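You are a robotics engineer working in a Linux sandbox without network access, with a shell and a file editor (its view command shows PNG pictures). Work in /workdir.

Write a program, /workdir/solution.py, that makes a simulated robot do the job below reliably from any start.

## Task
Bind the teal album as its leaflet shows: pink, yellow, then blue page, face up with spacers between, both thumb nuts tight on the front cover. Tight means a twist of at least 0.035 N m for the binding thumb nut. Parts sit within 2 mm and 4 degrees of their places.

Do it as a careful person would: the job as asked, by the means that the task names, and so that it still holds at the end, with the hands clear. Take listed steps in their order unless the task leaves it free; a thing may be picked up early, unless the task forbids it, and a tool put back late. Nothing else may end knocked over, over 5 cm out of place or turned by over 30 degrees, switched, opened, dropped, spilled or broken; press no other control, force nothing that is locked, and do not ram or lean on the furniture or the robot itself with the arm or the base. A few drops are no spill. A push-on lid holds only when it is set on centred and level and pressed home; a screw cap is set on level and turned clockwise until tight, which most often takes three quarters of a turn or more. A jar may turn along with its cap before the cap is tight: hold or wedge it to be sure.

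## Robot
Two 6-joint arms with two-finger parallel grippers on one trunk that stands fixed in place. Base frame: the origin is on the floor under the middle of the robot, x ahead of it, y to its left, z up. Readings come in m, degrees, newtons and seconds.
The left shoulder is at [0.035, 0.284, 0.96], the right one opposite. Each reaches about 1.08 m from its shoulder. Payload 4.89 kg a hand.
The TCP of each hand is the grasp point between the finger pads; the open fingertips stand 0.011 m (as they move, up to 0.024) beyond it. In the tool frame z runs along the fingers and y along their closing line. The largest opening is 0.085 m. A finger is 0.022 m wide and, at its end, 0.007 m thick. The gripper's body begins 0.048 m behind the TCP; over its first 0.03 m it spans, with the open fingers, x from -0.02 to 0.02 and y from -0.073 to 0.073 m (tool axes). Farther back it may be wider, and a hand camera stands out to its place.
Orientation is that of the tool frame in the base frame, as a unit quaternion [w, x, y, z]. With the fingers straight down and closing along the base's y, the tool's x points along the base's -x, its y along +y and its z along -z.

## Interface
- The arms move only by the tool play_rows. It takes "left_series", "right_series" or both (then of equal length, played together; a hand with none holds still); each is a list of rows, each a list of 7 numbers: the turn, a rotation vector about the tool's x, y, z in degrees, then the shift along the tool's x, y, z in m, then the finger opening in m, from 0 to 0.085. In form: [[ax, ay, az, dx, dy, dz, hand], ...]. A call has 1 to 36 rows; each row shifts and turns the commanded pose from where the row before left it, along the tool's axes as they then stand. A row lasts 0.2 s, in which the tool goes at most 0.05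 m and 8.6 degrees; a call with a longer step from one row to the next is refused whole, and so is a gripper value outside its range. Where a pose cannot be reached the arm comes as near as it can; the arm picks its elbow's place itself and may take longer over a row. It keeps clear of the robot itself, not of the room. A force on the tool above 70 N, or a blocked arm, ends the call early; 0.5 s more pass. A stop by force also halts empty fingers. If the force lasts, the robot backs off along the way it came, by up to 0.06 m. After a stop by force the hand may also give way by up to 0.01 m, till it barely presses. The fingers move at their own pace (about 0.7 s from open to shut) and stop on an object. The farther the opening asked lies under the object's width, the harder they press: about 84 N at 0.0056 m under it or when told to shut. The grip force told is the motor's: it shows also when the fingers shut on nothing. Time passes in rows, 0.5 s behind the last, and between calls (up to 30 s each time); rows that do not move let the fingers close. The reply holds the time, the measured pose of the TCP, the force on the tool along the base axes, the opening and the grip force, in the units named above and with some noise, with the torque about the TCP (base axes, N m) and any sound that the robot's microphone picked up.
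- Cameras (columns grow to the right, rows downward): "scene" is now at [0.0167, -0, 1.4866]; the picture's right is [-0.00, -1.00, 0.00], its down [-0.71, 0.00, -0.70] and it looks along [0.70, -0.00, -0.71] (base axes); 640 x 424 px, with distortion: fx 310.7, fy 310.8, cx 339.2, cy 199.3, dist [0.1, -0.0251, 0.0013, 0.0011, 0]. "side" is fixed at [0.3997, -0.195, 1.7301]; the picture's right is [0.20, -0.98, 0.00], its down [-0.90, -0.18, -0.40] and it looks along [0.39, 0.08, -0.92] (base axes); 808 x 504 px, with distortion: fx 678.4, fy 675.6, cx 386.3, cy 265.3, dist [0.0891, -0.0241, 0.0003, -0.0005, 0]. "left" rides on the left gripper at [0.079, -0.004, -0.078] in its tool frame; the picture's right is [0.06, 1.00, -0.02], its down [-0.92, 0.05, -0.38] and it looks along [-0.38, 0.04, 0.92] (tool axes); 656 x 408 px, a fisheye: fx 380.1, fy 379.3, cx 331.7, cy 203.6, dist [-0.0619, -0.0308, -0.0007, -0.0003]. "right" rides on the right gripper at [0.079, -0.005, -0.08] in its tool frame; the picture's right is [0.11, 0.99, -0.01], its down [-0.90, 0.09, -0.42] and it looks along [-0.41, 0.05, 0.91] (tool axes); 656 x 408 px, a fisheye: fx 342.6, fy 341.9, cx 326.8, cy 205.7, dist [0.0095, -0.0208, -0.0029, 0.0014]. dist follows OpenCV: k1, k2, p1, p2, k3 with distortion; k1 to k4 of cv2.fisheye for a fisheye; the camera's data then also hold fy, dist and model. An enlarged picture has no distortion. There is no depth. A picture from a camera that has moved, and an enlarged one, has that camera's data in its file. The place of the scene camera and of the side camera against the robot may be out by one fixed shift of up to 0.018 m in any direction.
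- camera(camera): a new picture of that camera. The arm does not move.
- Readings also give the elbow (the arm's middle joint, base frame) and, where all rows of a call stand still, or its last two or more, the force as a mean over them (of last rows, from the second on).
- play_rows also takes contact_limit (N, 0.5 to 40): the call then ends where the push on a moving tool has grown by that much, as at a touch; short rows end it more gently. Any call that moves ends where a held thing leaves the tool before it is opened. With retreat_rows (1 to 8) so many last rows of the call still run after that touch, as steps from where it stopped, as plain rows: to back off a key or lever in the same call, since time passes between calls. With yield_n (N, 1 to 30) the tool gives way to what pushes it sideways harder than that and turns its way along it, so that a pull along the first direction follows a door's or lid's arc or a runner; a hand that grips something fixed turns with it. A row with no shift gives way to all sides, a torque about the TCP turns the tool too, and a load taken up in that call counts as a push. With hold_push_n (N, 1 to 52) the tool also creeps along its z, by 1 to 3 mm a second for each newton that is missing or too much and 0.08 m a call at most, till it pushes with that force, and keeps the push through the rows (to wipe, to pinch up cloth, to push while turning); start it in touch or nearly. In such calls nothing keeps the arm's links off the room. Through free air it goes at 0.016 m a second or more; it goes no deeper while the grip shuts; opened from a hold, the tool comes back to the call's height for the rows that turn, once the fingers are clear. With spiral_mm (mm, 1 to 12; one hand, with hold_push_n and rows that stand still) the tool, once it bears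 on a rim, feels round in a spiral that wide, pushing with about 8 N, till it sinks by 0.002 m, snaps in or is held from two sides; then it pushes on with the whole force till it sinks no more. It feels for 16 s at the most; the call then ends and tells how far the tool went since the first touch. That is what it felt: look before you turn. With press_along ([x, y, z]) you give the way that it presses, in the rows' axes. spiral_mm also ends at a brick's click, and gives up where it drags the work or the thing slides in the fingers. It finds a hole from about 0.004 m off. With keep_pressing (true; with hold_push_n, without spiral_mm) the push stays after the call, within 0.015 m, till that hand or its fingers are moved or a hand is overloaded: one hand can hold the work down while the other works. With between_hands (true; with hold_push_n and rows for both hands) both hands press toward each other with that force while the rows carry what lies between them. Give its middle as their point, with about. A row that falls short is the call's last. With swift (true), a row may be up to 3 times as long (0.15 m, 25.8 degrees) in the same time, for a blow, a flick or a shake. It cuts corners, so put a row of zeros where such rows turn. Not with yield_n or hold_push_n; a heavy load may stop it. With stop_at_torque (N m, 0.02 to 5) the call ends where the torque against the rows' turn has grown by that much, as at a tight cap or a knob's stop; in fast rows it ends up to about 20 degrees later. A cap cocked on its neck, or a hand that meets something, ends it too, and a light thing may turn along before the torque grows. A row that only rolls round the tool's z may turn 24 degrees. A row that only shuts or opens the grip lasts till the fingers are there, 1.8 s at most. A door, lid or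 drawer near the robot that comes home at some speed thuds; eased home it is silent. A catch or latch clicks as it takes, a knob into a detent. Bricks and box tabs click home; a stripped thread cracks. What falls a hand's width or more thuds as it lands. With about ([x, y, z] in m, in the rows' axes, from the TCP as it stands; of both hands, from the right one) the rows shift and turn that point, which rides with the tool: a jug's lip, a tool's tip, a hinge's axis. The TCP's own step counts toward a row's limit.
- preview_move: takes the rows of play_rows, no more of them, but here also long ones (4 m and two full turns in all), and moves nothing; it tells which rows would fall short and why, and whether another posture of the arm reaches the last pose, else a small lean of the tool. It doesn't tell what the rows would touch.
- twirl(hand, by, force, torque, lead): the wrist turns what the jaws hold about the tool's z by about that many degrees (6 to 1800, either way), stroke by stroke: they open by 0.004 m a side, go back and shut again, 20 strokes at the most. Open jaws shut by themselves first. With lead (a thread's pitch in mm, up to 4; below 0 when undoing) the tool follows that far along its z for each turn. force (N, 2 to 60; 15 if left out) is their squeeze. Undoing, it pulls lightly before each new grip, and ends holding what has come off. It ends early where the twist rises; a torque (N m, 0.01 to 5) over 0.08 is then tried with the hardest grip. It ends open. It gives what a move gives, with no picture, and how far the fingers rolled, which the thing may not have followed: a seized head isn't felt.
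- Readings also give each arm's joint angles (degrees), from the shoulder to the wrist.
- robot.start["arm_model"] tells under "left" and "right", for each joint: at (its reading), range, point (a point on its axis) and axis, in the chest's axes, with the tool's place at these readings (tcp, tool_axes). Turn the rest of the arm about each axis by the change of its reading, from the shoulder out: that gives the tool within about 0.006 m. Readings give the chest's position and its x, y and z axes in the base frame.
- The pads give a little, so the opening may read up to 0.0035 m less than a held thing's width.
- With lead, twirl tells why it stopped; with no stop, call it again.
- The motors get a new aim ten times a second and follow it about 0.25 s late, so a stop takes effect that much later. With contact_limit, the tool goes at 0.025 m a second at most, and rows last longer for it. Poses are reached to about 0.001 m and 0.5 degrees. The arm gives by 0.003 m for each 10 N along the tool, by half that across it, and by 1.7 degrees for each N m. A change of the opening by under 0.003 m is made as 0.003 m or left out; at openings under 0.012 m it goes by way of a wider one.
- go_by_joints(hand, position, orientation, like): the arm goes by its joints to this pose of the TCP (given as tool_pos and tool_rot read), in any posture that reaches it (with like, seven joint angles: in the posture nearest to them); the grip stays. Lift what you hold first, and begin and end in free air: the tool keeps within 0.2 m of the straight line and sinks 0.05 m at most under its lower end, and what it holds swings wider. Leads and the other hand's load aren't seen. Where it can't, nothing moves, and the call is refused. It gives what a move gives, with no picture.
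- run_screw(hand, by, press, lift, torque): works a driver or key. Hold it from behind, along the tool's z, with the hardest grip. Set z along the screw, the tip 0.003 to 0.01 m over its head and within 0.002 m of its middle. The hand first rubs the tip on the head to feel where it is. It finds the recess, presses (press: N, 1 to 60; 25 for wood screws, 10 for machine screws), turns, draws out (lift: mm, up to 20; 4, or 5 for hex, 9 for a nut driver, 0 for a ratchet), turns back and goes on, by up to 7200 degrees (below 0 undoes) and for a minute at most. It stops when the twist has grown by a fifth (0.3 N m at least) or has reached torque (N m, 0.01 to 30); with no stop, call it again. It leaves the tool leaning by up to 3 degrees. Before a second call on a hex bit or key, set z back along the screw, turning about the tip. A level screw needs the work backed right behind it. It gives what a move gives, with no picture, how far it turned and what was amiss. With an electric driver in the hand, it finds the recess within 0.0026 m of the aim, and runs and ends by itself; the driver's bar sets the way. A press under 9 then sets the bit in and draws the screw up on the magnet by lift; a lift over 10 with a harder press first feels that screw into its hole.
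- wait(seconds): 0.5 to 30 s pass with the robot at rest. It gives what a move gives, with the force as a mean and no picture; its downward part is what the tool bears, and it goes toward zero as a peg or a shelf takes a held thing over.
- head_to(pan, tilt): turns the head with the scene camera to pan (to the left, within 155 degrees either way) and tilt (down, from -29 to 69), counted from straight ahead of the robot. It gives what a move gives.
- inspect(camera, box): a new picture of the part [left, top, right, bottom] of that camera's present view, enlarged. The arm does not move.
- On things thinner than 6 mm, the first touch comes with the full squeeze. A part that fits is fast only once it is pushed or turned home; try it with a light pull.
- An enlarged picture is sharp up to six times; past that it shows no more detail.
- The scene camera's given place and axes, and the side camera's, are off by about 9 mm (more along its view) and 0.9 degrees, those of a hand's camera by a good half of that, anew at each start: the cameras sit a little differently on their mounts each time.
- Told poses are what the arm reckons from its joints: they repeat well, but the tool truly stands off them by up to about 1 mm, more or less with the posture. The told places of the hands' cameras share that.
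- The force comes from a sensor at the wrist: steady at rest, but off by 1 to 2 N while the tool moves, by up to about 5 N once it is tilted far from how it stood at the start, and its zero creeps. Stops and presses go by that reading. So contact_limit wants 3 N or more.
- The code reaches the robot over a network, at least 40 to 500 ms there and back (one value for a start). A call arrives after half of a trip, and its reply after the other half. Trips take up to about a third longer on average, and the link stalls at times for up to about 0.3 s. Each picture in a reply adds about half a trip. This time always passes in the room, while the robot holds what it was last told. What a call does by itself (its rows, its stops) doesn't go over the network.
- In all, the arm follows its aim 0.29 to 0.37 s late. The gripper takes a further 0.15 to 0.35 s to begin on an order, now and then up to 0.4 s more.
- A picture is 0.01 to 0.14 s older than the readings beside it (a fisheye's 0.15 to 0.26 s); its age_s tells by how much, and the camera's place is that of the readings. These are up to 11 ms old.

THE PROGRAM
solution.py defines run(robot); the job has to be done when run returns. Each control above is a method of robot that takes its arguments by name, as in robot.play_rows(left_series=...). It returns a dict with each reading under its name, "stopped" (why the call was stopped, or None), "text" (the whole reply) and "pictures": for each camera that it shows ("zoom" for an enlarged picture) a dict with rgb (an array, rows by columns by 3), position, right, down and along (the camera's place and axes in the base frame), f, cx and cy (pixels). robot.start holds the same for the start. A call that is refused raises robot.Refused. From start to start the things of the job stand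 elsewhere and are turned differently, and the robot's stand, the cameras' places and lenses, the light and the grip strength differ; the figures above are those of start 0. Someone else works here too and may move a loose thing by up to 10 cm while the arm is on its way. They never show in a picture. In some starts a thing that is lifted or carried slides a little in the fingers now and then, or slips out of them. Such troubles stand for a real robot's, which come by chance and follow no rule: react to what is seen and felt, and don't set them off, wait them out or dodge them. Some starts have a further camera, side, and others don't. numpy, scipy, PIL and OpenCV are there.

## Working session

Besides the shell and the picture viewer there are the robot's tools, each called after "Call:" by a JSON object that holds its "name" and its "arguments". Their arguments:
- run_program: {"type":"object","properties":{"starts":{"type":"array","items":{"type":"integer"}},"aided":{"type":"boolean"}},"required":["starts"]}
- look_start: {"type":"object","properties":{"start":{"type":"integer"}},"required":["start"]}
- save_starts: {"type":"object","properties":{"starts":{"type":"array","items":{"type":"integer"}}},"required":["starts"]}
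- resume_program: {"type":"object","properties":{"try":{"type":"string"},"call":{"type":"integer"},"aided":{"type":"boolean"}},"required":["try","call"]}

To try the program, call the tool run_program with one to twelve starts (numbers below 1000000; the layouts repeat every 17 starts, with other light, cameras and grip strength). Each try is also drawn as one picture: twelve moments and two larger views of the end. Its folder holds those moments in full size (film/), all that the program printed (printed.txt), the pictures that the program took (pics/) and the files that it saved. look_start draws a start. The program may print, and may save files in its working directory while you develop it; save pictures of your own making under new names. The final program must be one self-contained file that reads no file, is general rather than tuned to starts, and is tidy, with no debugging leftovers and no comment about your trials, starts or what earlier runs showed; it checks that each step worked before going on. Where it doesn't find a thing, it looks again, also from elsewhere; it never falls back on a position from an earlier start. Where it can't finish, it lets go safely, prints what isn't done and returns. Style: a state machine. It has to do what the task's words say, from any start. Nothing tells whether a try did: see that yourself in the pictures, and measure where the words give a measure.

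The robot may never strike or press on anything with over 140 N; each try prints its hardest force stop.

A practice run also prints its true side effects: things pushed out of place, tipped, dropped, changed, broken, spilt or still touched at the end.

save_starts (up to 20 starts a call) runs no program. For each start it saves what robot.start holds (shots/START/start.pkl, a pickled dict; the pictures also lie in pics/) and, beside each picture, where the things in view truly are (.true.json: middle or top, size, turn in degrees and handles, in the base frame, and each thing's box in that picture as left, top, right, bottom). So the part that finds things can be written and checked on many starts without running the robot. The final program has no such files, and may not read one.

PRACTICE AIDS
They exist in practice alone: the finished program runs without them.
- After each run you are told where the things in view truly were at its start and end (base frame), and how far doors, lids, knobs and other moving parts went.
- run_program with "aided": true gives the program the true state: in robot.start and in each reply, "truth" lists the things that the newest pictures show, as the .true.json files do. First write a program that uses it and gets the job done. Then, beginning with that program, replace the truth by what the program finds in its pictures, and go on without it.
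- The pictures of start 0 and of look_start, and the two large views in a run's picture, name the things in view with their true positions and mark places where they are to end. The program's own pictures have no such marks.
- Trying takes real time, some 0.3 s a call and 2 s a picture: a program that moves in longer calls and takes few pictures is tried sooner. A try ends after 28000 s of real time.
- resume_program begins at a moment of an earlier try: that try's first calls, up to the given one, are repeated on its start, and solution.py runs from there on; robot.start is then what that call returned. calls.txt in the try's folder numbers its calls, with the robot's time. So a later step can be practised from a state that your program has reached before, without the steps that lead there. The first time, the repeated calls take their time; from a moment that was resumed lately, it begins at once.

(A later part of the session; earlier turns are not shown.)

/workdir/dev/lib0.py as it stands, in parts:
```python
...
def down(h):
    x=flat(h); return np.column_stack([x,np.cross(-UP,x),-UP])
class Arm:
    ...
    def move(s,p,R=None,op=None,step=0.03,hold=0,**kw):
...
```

View /workdir/dev/m.png

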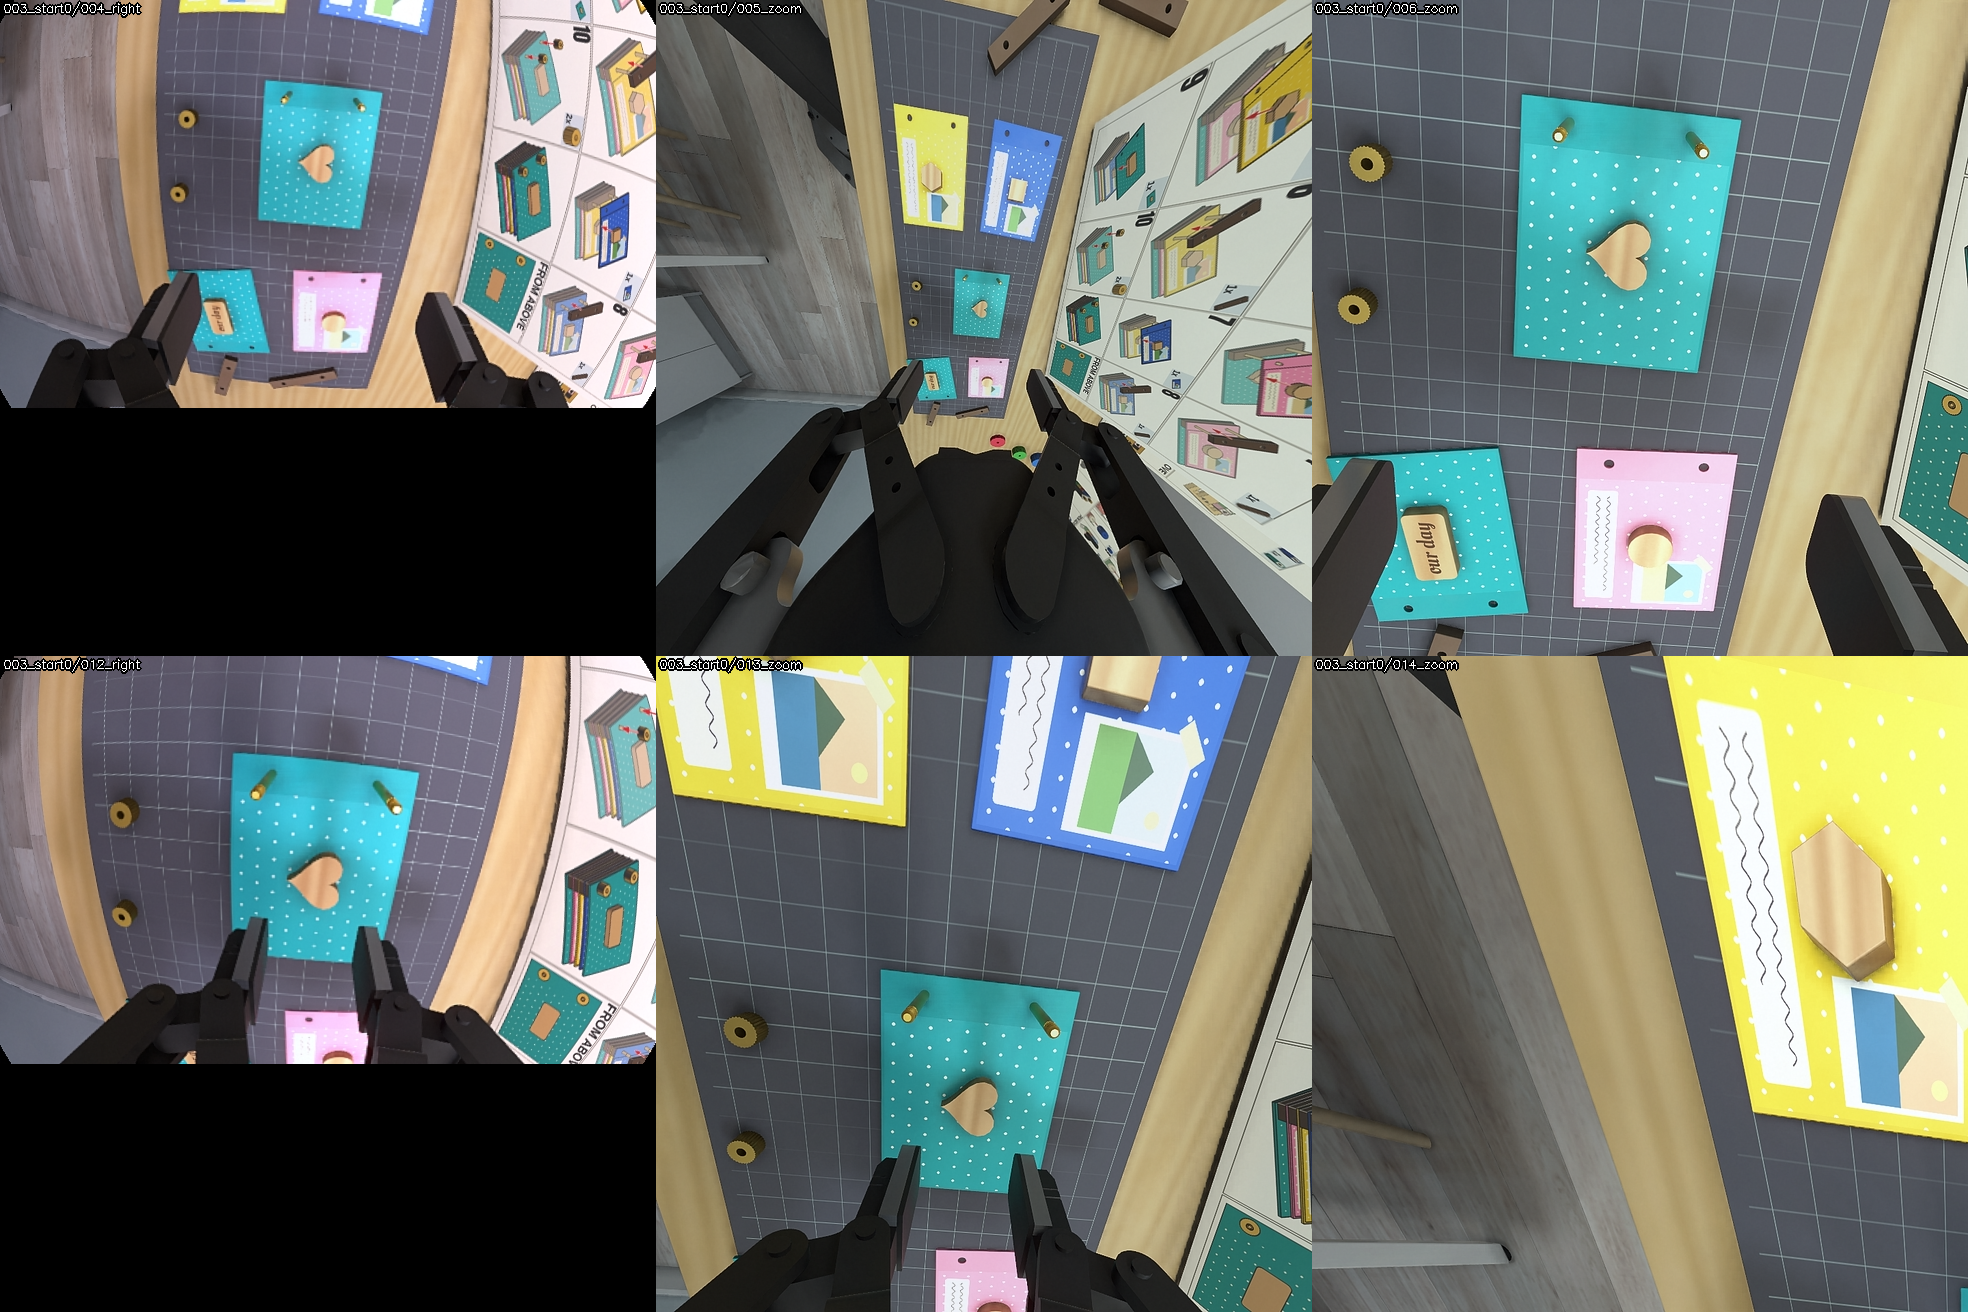

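View /workdir/dev/m2.png

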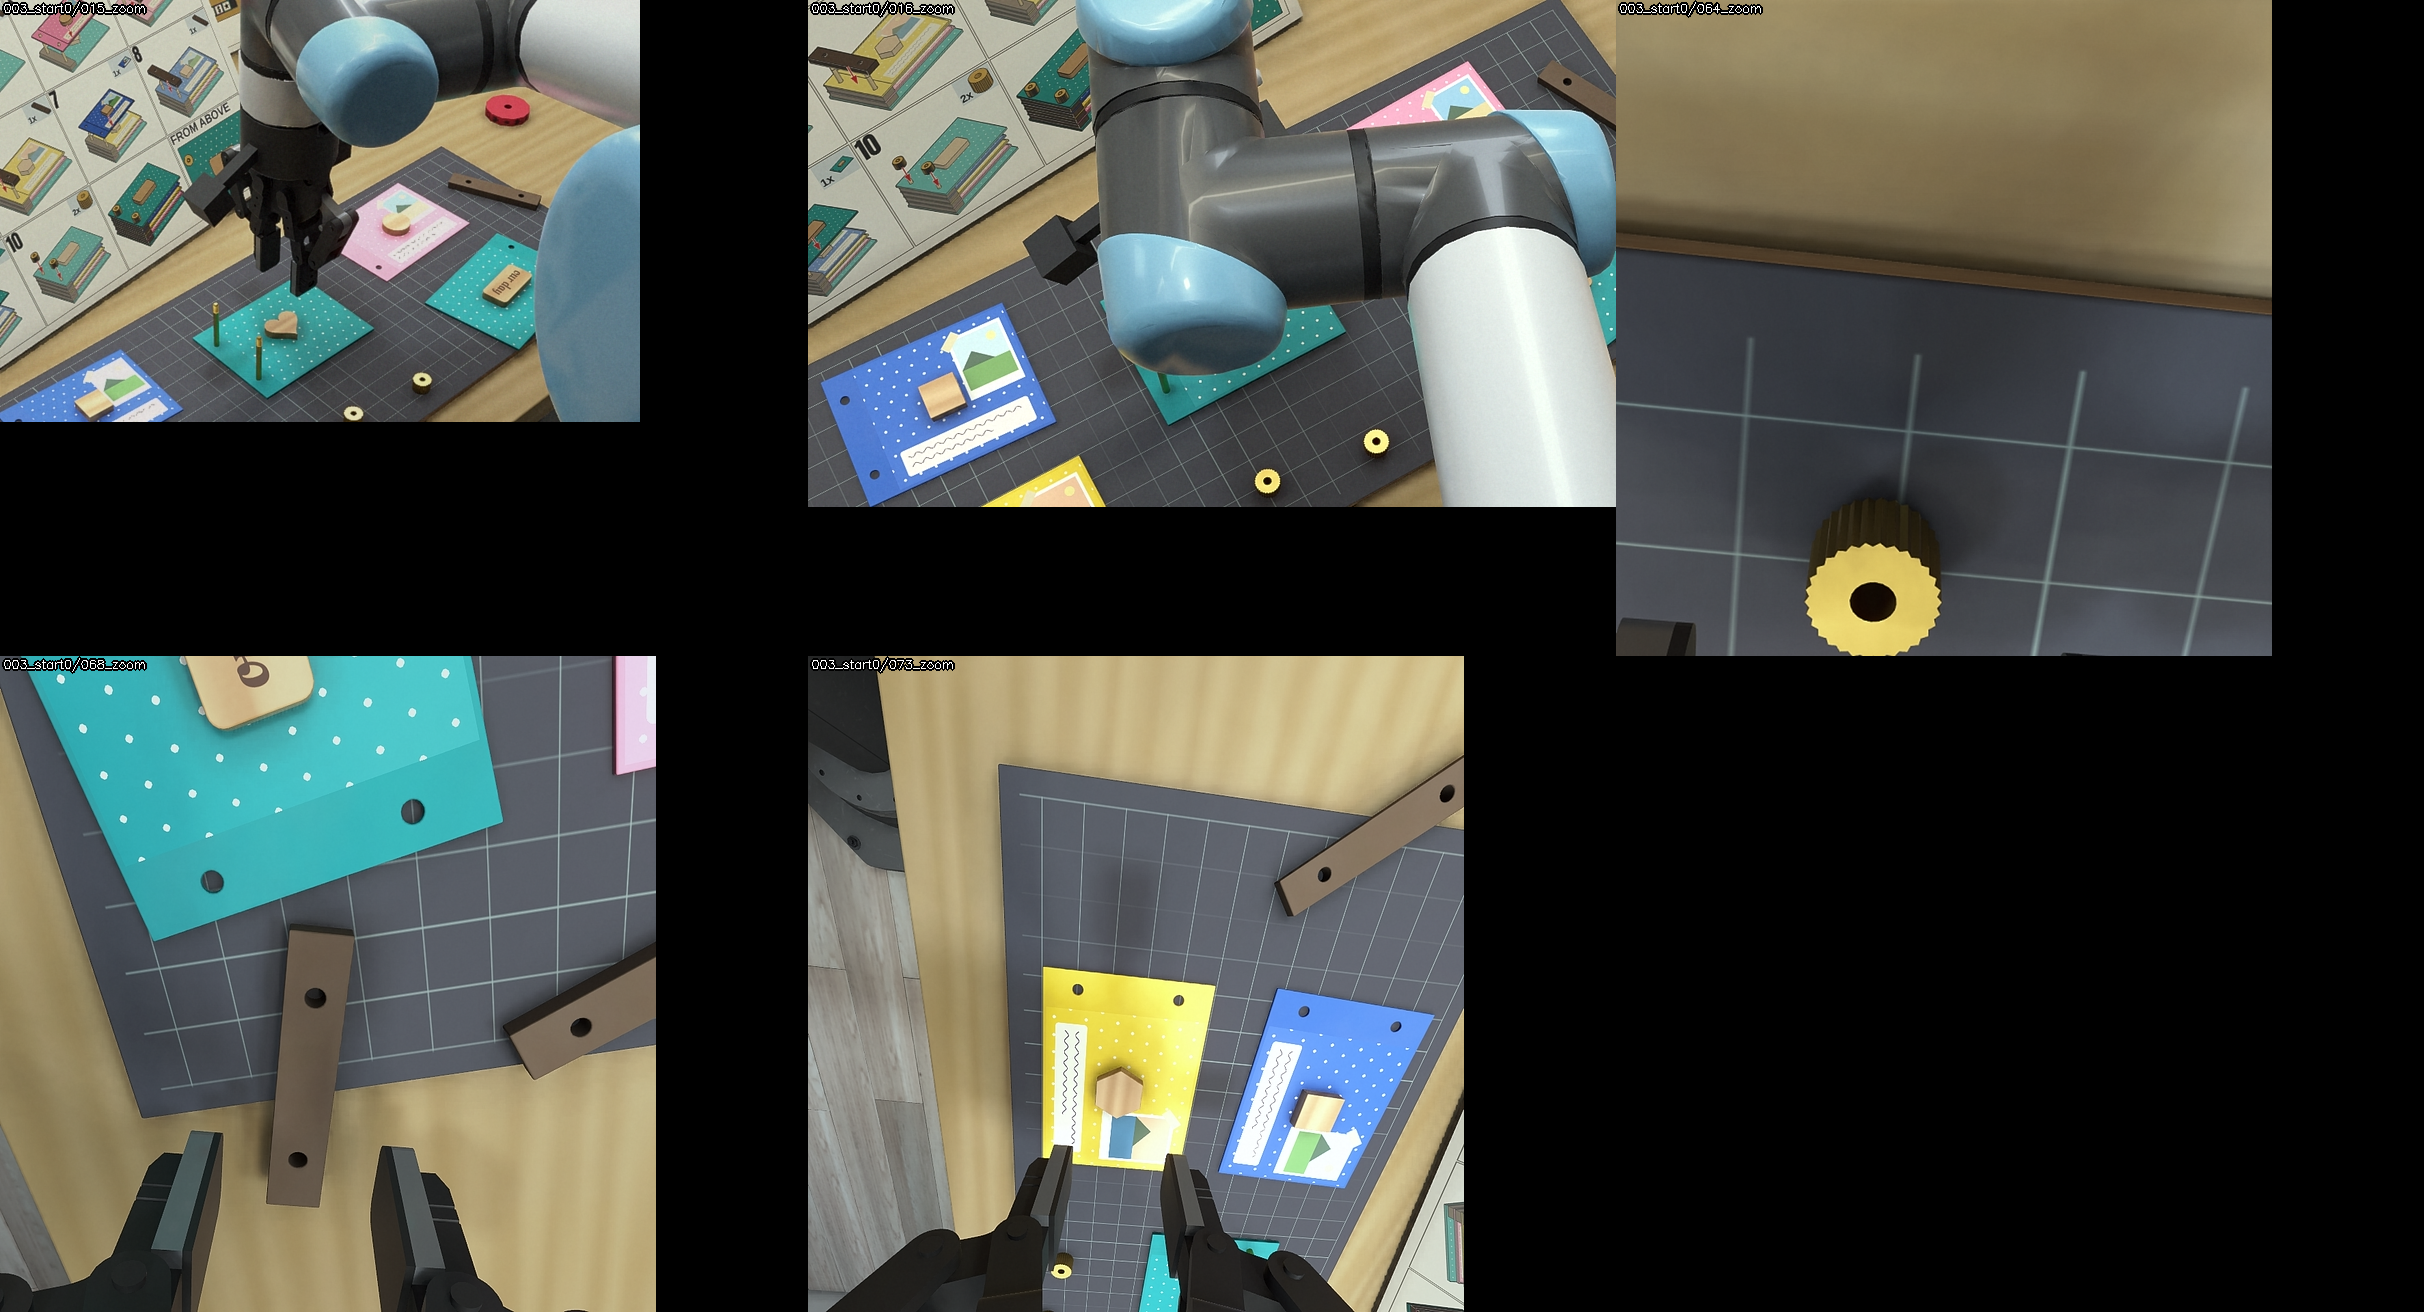

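```bash
cd /workdir; cat dev/lib0.py - > solution.py <<'E'
def run(robot):
    L=Arm(robot,'left');A=Arm(robot,'right')
    log=[]
    play=A.play
    def lp(rows,**kw):
        r=play(rows,**kw); log.append((tag,rows,kw,{k:v for k,v in r.items() if k not in('pictures','truth')})); return r
    A.play=lp
    tag='go'
    L.move(np.array([0.35,0.55,1.05]))
    A.move(np.array([0.75,-0.05,0.88]),down(135))
    for name,kw,hold in (('plain',{},0),('contact',dict(contact_limit=8),0),('hold',{},3)):
        for ax in (0,1,2):
            tag=f'{name}{ax}'
            for sg in (1,-1):
                for i in range(14):
                    row=[0]*6+[0.085]; row[3+ax]=sg*0.0002
                    A.play([row]+[[0]*6+[0.085]]*hold,**kw)
            if name=='hold': break
    rng=np.random.default_rng(0)
    for name,kw,n in (('big',{},1),('bigslow',{},10),('bigcontact',dict(contact_limit=8),4)):
        tag=name
        for i in range(6):
            d=rng.uniform(-0.02,0.02,3)
            for sg in (1,-1): A.play([[0,0,0,*(sg*d/n),0.085]]*n,**kw)
    tag='descend'
    for i in range(20): A.play([[0,0,0,0,0,0.002,0.085]],contact_limit=8)
    pickle.dump((log,{k:v for k,v in robot.start.items() if k!='pictures'}),open('log.pkl','wb'))
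E
```

```text
(no output)
```

Call:
{"name": "run_program", "arguments": {"starts": [0,1]}}

```text
start 0: the program ran to its end; ended at 314 s after 254 calls; force stops 0; side effects: none; picture: runs/005_start0/film.png
truly, at the start (base frame, m): spacer strip middle [0.599, 0.218, 0.752], turned 171.0 degrees; pink album page middle [0.94, -0.141, 0.753], turned -45.0 degrees; spacer strip middle [0.665, 0.323, 0.746], turned -55.0 degrees; yellow album page middle [0.61, 0.048, 0.753], turned -48.0 degrees; spacer strip middle [0.931, -0.329, 0.752], turned 27.0 degrees; blue album page middle [0.7, 0.129, 0.753], turned -51.0 degrees; spacer strip middle [0.999, -0.247, 0.752], turned 155.0 degrees; album front cover middle [0.854, -0.238, 0.753], turned 141.0 degrees; binding thumb nut middle [0.69, -0.087, 0.753], turned 24.0 degrees; binding thumb nut middle [0.729, -0.147, 0.753], turned -25.0 degrees; album leaflet middle [0.936, 0.179, 0.875], turned -41.0 degrees; album back cover middle [0.794, -0.032, 0.773], turned -48.0 degrees; album parts board middle [0.775, -0.047, 0.745], turned -48.0 degrees
truly, at the end (base frame, m): spacer strip middle [0.599, 0.218, 0.752], turned 171.0 degrees; pink album page middle [0.94, -0.141, 0.753], turned -45.0 degrees; spacer strip middle [0.665, 0.323, 0.746], turned -55.0 degrees; yellow album page middle [0.61, 0.048, 0.753], turned -48.0 degrees; spacer strip middle [0.931, -0.329, 0.752], turned 27.0 degrees; blue album page middle [0.7, 0.129, 0.753], turned -51.0 degrees; spacer strip middle [0.999, -0.247, 0.752], turned 155.0 degrees; album front cover middle [0.854, -0.238, 0.753], turned 141.0 degrees; binding thumb nut middle [0.69, -0.087, 0.753], turned 24.0 degrees; binding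 thumb nut middle [0.729, -0.147, 0.753], turned -25.0 degrees; album parts board middle [0.775, -0.047, 0.745], turned -48.0 degrees; album back cover middle [0.794, -0.032, 0.773], turned -48.0 degrees; album leaflet middle [0.936, 0.179, 0.875], turned -41.0 degrees; yellow t-shirt middle [0.484, 0.806, 0.744], its own corners (two of the hem, then the upper outer ends) [[0.431, 0.557, 0.744], [0.231, 0.782, 0.745], [0.407, 1.045, 0.745], [0.713, 0.701, 0.745]], the middle of its top edge [0.619, 0.926, 0.744], 100% lying open
left t 4.0 n 16 err mm [-0.6 -0.1  0.2] deg [-0.23 -0.11 -0.  ] F [ 0.5  0.3 -0.6] T [-0.01  0.07 -0.01] w 0.0853 0.0 None
right t 7.2 n 11 err mm [-0.3  0.7 -0.4] deg [ 0.17 -0.19  0.08] F [-0.2 -1.   0. ] T [ 0.13 -0.01  0.01] w 0.0853 0.1 None

start 1: the program ran to its end; ended at 386 s after 254 calls; force stops 0; side effects: none; picture: runs/005_start1/film.png
truly, at the start (base frame, m): spacer strip middle [0.351, 0.247, 0.742], turned 123.0 degrees; pink album page middle [0.877, 0.007, 0.749], turned -38.0 degrees; spacer strip middle [0.486, 0.371, 0.746], turned 88.0 degrees; yellow album page middle [0.518, 0.16, 0.749], turned -41.0 degrees; spacer strip middle [0.87, -0.161, 0.748], turned 150.0 degrees; blue album page middle [0.597, 0.251, 0.749], turned -44.0 degrees; spacer strip middle [0.992, -0.08, 0.748], turned -73.0 degrees; album front cover middle [0.798, -0.075, 0.75], turned 140.0 degrees; binding thumb nut middle [0.588, 0.042, 0.75], turned -9.0 degrees; binding thumb nut middle [0.647, -0.003, 0.75], turned 44.0 degrees; album leaflet middle [0.817, 0.361, 0.871], turned -44.0 degrees; album parts board middle [0.698, 0.083, 0.741], turned -41.0 degrees; album back cover middle [0.714, 0.099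, 0.77], turned -41.0 degrees
truly, at the end (base frame, m): spacer strip middle [0.351, 0.247, 0.742], turned 123.0 degrees; pink album page middle [0.877, 0.007, 0.749], turned -38.0 degrees; spacer strip middle [0.486, 0.371, 0.746], turned 88.0 degrees; yellow album page middle [0.518, 0.16, 0.749], turned -41.0 degrees; spacer strip middle [0.87, -0.161, 0.748], turned 150.0 degrees; blue album page middle [0.597, 0.251, 0.749], turned -44.0 degrees; spacer strip middle [0.992, -0.08, 0.748], turned -73.0 degrees; album front cover middle [0.798, -0.075, 0.75], turned 140.0 degrees; binding thumb nut middle [0.588, 0.042, 0.75], turned -9.0 degrees; binding thumb nut middle [0.647, -0.003, 0.75], turned 44.0 degrees; album parts board middle [0.698, 0.083, 0.741], turned -41.0 degrees; album back cover middle [0.714, 0.099, 0.77], turned -41.0 degrees; red type wheel middle [1.136, -0.057, 0.743], turned 141.0 degrees; album leaflet middle [0.817, 0.361, 0.871], turned -44.0 degrees
left t 3.1 n 11 err mm [-1.2  0.1 -0.6] deg [-0.23 -0.23  0.  ] F [ 0.1 -0.4 -0.2] T [0.08 0.01 0.  ] w 0.0851 0.0 None
right t 5.9 n 8 err mm [0.3 0.2 0.1] deg [-0.06  0.15 -0.13] F [ 0.  -0.3  0.4] T [0.02 0.   0.02] w 0.0851 0.0 None
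```

```bash
cd /workdir; ls runs; cat > dev/an1.py <<'E'
import pickle,sys,numpy as np
from scipy.spatial.transform import Rotation as Rot
np.set_printoptions(suppress=True,linewidth=200)
log,st=pickle.load(open(sys.argv[1]+'/log.pkl','rb'))
def pose(r):
    w,x,y,z=r['right_tool_rot'];return np.array(r['right_tool_pos']),Rot.from_quat([x,y,z,w]).as_matrix()
p,R=pose(st);last=None
for tag,rows,kw,r in log:
    for row in rows:
        p=p+R@np.array(row[3:6]);R=R@Rot.from_rotvec(row[:3],degrees=True).as_matrix()
    q,Q=pose(r)
    if tag=='go':p0=p.copy()
    if any(tag.startswith(a) for a in sys.argv[2:]):
        print(tag,r['clock'],'cmd',(R.T@(p-p0)*1e3).round(1),'err',(R.T@(q-p)*1e3).round(1),Rot.from_matrix(R.T@Q).as_rotvec(degrees=True).round(1))
E
python3 dev/an1.py runs/004_start0 go plain0 contact0 big descend
```

```text
002_start0
003_start0
005_start0
005_start1Traceback (most recent call last):
  File "/workdir/dev/an1.py", line 4, in <module>
    log,st=pickle.load(open(sys.argv[1]+'/log.pkl','rb'))
                       ~~~~^^^^^^^^^^^^^^^^^^^^^^^^^^^^^
FileNotFoundError: [Errno 2] No such file or directory: 'runs/004_start0/log.pkl'
```

```bash
cd /workdir; python3 dev/an1.py runs/005_start0 go plain0 contact0 big descend | sed 's/  */ /g'
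```

```text
go 7.2 cmd [0. 0. 0.] err [0.7 0.3 0.4] [-0.3 -0. -0.1]
plain0 8.2 cmd [0.2 0. 0. ] err [ 0. -0.5 0.3] [-0.3 -0. -0.1]
plain0 9.2 cmd [0.4 0. 0. ] err [-0.1 -0.4 0.4] [-0.3 -0. -0.1]
plain0 10.3 cmd [0.6 0. 0. ] err [-0.3 -0.4 0.4] [-0.3 -0. -0.1]
plain0 11.3 cmd [0.8 0. 0. ] err [0.1 0.4 0.3] [-0.3 -0. -0.1]
plain0 12.3 cmd [1. 0. 0.] err [-0.1 0.4 0.3] [-0.3 -0. -0.1]
plain0 13.4 cmd [1.2 0. 0. ] err [-0.3 0.4 0.3] [-0.3 -0. -0.1]
plain0 14.4 cmd [1.4 0. 0. ] err [-0.5 0.4 0.3] [-0.3 -0. -0.1]
plain0 15.4 cmd [1.6 0. 0. ] err [ 0.2 -0.4 0.4] [-0.3 -0. -0.1]
plain0 16.4 cmd [1.8 0. 0. ] err [-0. -0.4 0.3] [-0.3 -0. -0.1]
plain0 17.5 cmd [2. 0. 0.] err [-0.2 -0.4 0.3] [-0.3 -0. -0.1]
plain0 18.5 cmd [2.2 0. 0. ] err [0.2 0.4 0.5] [-0.3 -0. -0.1]
plain0 19.5 cmd [2.4 0. 0. ] err [-0.1 0.4 0.5] [-0.3 -0. -0.1]
plain0 20.5 cmd [2.6 0. 0. ] err [-0.3 0.4 0.5] [-0.3 -0. -0.1]
plain0 21.6 cmd [2.8 0. 0. ] err [-0.5 0.4 0.5] [-0.3 -0. -0.1]
plain0 22.6 cmd [2.6 0. 0. ] err [-0.3 0.4 0.5] [-0.3 -0. -0.1]
plain0 23.6 cmd [2.4 0. 0. ] err [-0.1 0.4 0.5] [-0.3 -0. -0.1]
plain0 24.6 cmd [2.2 0. 0. ] err [0.1 0.4 0.5] [-0.3 -0. -0.1]
plain0 25.6 cmd [2. 0. 0.] err [0.3 0.4 0.5] [-0.3 -0. -0.1]
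plain0 26.7 cmd [1.8 0. 0. ] err [-0. -0.4 0.5] [-0.3 -0. -0.1]
plain0 27.7 cmd [1.6 0. 0. ] err [ 0.2 -0.4 0.5] [-0.3 -0. -0.1]
plain0 28.9 cmd [1.4 0. 0. ] err [ 0.4 -0.4 0.5] [-0.3 -0. -0.1]
plain0 29.9 cmd [1.2 0. 0. ] err [ 0.6 -0.4 0.5] [-0.3 -0. -0.1]
plain0 30.9 cmd [1. 0. 0.] err [0.1 0.5 0.4] [-0.3 -0. -0.1]
plain0 32.0 cmd [0.8 0. 0. ] err [0.3 0.6 0.4] [-0.3 -0. -0.1]
plain0 33.0 cmd [0.6 0. 0. ] err [0.5 0.6 0.4] [-0.3 -0. -0.1]
plain0 34.1 cmd [0.4 0. 0. ] err [ 0.2 -0.1 0.1] [-0.3 -0. -0.1]
plain0 35.1 cmd [0.2 0. 0. ] err [ 0.4 -0.1 -0. ] [-0.3 -0. -0.1]
plain0 36.2 cmd [0. 0. 0.] err [ 0.6 -0.1 0.1] [-0.3 -0. -0.1]
contact0 95.0 cmd [0.2 0. 0. ] err [0.2 0.2 0.4] [-0.3 -0. -0.1]
contact0 96.1 cmd [0.4 0. 0. ] err [-0. 0.2 0.4] [-0.3 -0. -0.1]
contact0 97.1 cmd [0.6 0. 0. ] err [-0.2 0.2 0.4] [-0.3 -0. -0.1]
contact0 98.1 cmd [0.8 0. 0. ] err [-0.4 0.2 0.4] [-0.3 -0. -0.1]
contact0 99.1 cmd [1. 0. 0.] err [ 0.1 -0.6 0.2] [-0.3 -0. -0.1]
contact0 100.2 cmd [1.2 0. 0. ] err [-0.1 -0.6 0.2] [-0.3 -0. -0.1]
contact0 101.3 cmd [1.4 0. 0. ] err [0.4 0.2 0.1] [-0.3 -0. -0.1]
contact0 102.3 cmd [1.6 0. 0. ] err [ 0.2 0.2 -0. ] [-0.3 -0. -0.1]
contact0 103.3 cmd [1.8 0. 0. ] err [-0. 0.2 0.1] [-0.3 -0. -0.1]
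contact0 104.5 cmd [2. 0. 0.] err [-0.2 0.2 0.1] [-0.3 -0. -0.1]
contact0 105.6 cmd [2.2 0. 0. ] err [-0.4 0.2 0.1] [-0.3 -0. -0.1]
contact0 106.6 cmd [2.4 0. 0. ] err [ 0.2 -0.5 0.2] [-0.3 -0. -0.1]
contact0 107.6 cmd [2.6 0. 0. ] err [-0.1 -0.5 0.2] [-0.3 -0. -0.1]
contact0 108.7 cmd [2.8 0. 0. ] err [0.5 0.1 0.2] [-0.3 -0. -0.1]
contact0 109.7 cmd [2.6 0. 0. ] err [0.7 0.1 0.2] [-0.3 -0. -0.1]
contact0 110.7 cmd [2.4 0. 0. ] err [ 0.1 -0.4 0.3] [-0.3 -0. -0.1]
contact0 111.8 cmd [2.2 0. 0. ] err [ 0.2 -0.3 0.2] [-0.3 -0. -0.1]
contact0 112.8 cmd [2. 0. 0.] err [ 0.4 -0.3 0.2] [-0.3 -0. -0.1]
contact0 113.8 cmd [1.8 0. 0. ] err [0.2 0.4 0.1] [-0.3 -0. -0.1]
contact0 114.9 cmd [1.6 0. 0. ] err [0.4 0.4 0.1] [-0.3 -0. -0.1]
contact0 115.9 cmd [1.4 0. 0. ] err [0.6 0.4 0.1] [-0.3 -0. -0.1]
contact0 116.9 cmd [1.2 0. 0. ] err [0.8 0.4 0.1] [-0.3 -0. -0.1]
contact0 118.0 cmd [1. 0. 0.] err [ 0.1 -0.5 0.2] [-0.3 -0. -0.1]
contact0 119.0 cmd [0.8 0. 0. ] err [ 0.3 -0.5 0.2] [-0.3 -0. -0.1]
contact0 120.0 cmd [0.6 0. 0. ] err [ 0.5 -0.5 0.2] [-0.3 -0. -0.1]
contact0 121.1 cmd [0.4 0. 0. ] err [-0.1 0.3 -0. ] [-0.3 -0. -0.1]
contact0 122.1 cmd [0.2 0. 0. ] err [ 0.1 0.3 -0. ] [-0.3 -0. -0.1]
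contact0 123.1 cmd [0. 0. 0.] err [ 0.3 0.3 -0. ] [-0.3 -0. -0.1]
big 227.6 cmd [ 5.5 -9.2 -18.4] err [-0. -0.3 0.6] [-0.3 -0. -0.1]
big 228.6 cmd [0. 0. 0.] err [0.4 0.5 0.2] [-0.3 -0. -0.1]
big 229.7 cmd [-19.3 12.5 16.5] err [0.7 0.1 0.4] [-0.1 0.1 -0.1]
big 230.7 cmd [0. 0. 0.] err [ 0.1 -0.3 0.5] [-0.3 -0. -0.1]
big 231.7 cmd [4.3 9.2 1.7] err [ 0.5 -0.1 0.6] [-0.1 0. -0.1]
big 232.8 cmd [0. 0. 0.] err [ 0.6 0.2 -0.3] [-0.3 -0. -0.1]
big 233.8 cmd [ 17.4 12.6 -19.9] err [ 0.3 -0. 0.3] [-0.3 -0. -0.1]
big 234.8 cmd [0. 0. 0.] err [ 0.7 0.1 -0. ] [-0.2 0.1 -0.1]
big 235.9 cmd [ 14.3 -18.7 9.2] err [ 0.2 -0.2 0.2] [-0.3 -0. -0.1]
big 236.9 cmd [0. 0. 0.] err [ 0.4 0.2 -0.2] [-0.1 0.1 -0.1]
big 238.0 cmd [-13. 14.5 1.7] err [ 0.4 -0.1 0.4] [-0.1 0.1 -0.1]
big 239.0 cmd [0. 0. 0.] err [-0.1 0.3 0.1] [-0.3 -0. -0.1]
bigslow 241.9 cmd [ -8. -3.1 -18.9] err [ 0.3 -0.4 0.3] [-0.3 -0. -0.1]
bigslow 244.7 cmd [0. 0. 0.] err [0.1 0.2 0.1] [-0.3 -0. -0.1]
bigslow 247.5 cmd [-15. 6.8 5.9] err [ 0.3 0.3 -0.2] [-0.3 -0. -0.1]
bigslow 250.4 cmd [0. 0. 0.] err [ 0.5 0.2 -0. ] [-0.3 -0. -0.1]
bigslow 253.2 cmd [ 4.6 -4.7 19.9] err [ 0.6 -0.3 0.2] [-0.3 -0. -0.1]
bigslow 256.1 cmd [0. 0. 0.] err [ 0.8 0.2 -0.2] [-0.3 -0. -0.1]
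bigslow 258.9 cmd [19.2 7.4 6. ] err [-0.1 -0.4 -0. ] [-0.3 -0. -0.1]
bigslow 261.7 cmd [0. 0. 0.] err [-0.1 0.1 0.1] [-0.3 -0. -0.1]
bigslow 264.5 cmd [ 7.5 -4.4 -14.6] err [ 0.6 0.1 -0. ] [-0.3 -0. -0.1]
bigslow 267.3 cmd [0. 0. 0.] err [ 0.2 -0.2 0.4] [-0.3 -0. -0.1]
bigslow 270.2 cmd [ 8.9 1. -7.6] err [ 0.3 -0.3 -0.5] [-0.3 -0. -0.1]
bigslow 273.0 cmd [0. 0. 0.] err [0.4 0.2 0.4] [-0.3 -0. -0.1]
bigcontact 274.8 cmd [-0.6 15.6 17.4] err [0.4 0.3 0.3] [-0.3 -0. -0.1]
bigcontact 276.6 cmd [0. 0. 0.] err [-0. -0.1 0.1] [-0.3 -0. -0.1]
bigcontact 278.2 cmd [-5.7 2.9 -7.1] err [0. 0.5 0.3] [-0.3 -0. -0.1]
bigcontact 279.8 cmd [0. 0. 0.] err [ 0.2 0.5 -0.2] [-0.3 -0. -0.1]
bigcontact 281.5 cmd [ 3.8 -6.5 -4.3] err [-0.2 0.5 -0.1] [-0.3 -0. -0.1]
bigcontact 283.1 cmd [0. 0. 0.] err [ 0.8 0.1 -0.2] [-0.3 -0. -0.1]
bigcontact 284.7 cmd [ 15.6 -10.9 4.9] err [-0.1 0.2 -0.1] [-0.3 -0. -0.1]
bigcontact 286.3 cmd [0. 0. 0.] err [ 0.5 -0.1 0.1] [-0.3 -0. -0.1]
bigcontact 288.1 cmd [-16.6 13.3 11.5] err [ 0.2 -0.3 0.7] [-0.1 0.1 -0.1]
bigcontact 289.9 cmd [0. 0. 0.] err [-0.1 0.2 0.2] [-0.3 -0. -0.1]
bigcontact 291.7 cmd [-10.4 15.1 -17.7] err [-0.1 0.3 0.8] [-0.3 -0. -0.1]
bigcontact 293.5 cmd [0. 0. 0.] err [ 0. 0.6 -0.1] [-0.3 -0. -0.1]
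descend 294.5 cmd [0. 0. 2.] err [0. 0.6 0.1] [-0.3 -0. -0.1]
descend 295.6 cmd [0. 0. 4.] err [0.2 0.4 0.5] [-0.3 -0. -0.1]
descend 296.6 cmd [0. 0. 6.] err [0.4 0.4 0.6] [-0.3 -0. -0.1]
descend 297.7 cmd [0. 0. 8.] err [0.1 0.4 0.5] [-0.3 -0. -0.1]
descend 298.7 cmd [ 0. 0. 10.] err [0.3 0.6 0.6] [-0.3 -0. -0.1]
descend 299.7 cmd [ 0. 0. 12.] err [0.3 0.6 0.4] [-0.3 -0. -0.1]
descend 300.7 cmd [ 0. 0. 14.] err [0.4 0.4 0.4] [-0.3 -0. -0.1]
descend 301.7 cmd [ 0. 0. 16.] err [0.4 0.6 0.5] [-0.3 -0. -0.1]
descend 302.8 cmd [ 0. 0. 18.] err [0.5 0.6 0.7] [-0.3 -0. -0.1]
descend 303.8 cmd [ 0. 0. 20.] err [ 0.2 -0.1 0.3] [-0.3 -0. -0.1]
descend 304.9 cmd [ 0. 0. 22.] err [ 0.2 -0.2 0.3] [-0.3 -0. -0.1]
descend 305.9 cmd [ 0. 0. 24.] err [0.3 0. 0.3] [-0.3 -0. -0.1]
descend 306.9 cmd [ 0. 0. 26.] err [-0. -0.1 0.5] [-0.3 -0. -0.1]
descend 308.0 cmd [ 0. 0. 28.] err [-0. -0.1 0.2] [-0.3 -0. -0.1]
descend 309.0 cmd [ 0. 0. 30.] err [0.1 0.1 0.4] [-0.3 -0. -0.1]
descend 310.1 cmd [ 0. 0. 32.] err [0.4 0. 0.2] [-0.3 -0. -0.1]
descend 311.1 cmd [ 0. 0. 34.] err [0.4 0. 0.5] [-0.3 -0. -0.1]
descend 312.1 cmd [ 0. 0. 36.] err [ 0.4 -0.1 0.4] [-0.3 -0. -0.1]
descend 313.2 cmd [ 0. 0. 38.] err [0.4 0. 0.5] [-0.3 -0. -0.1]
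descend 314.3 cmd [ 0. 0. 40.] err [0.3 0. 0.5] [-0.3 -0. -0.1]
```

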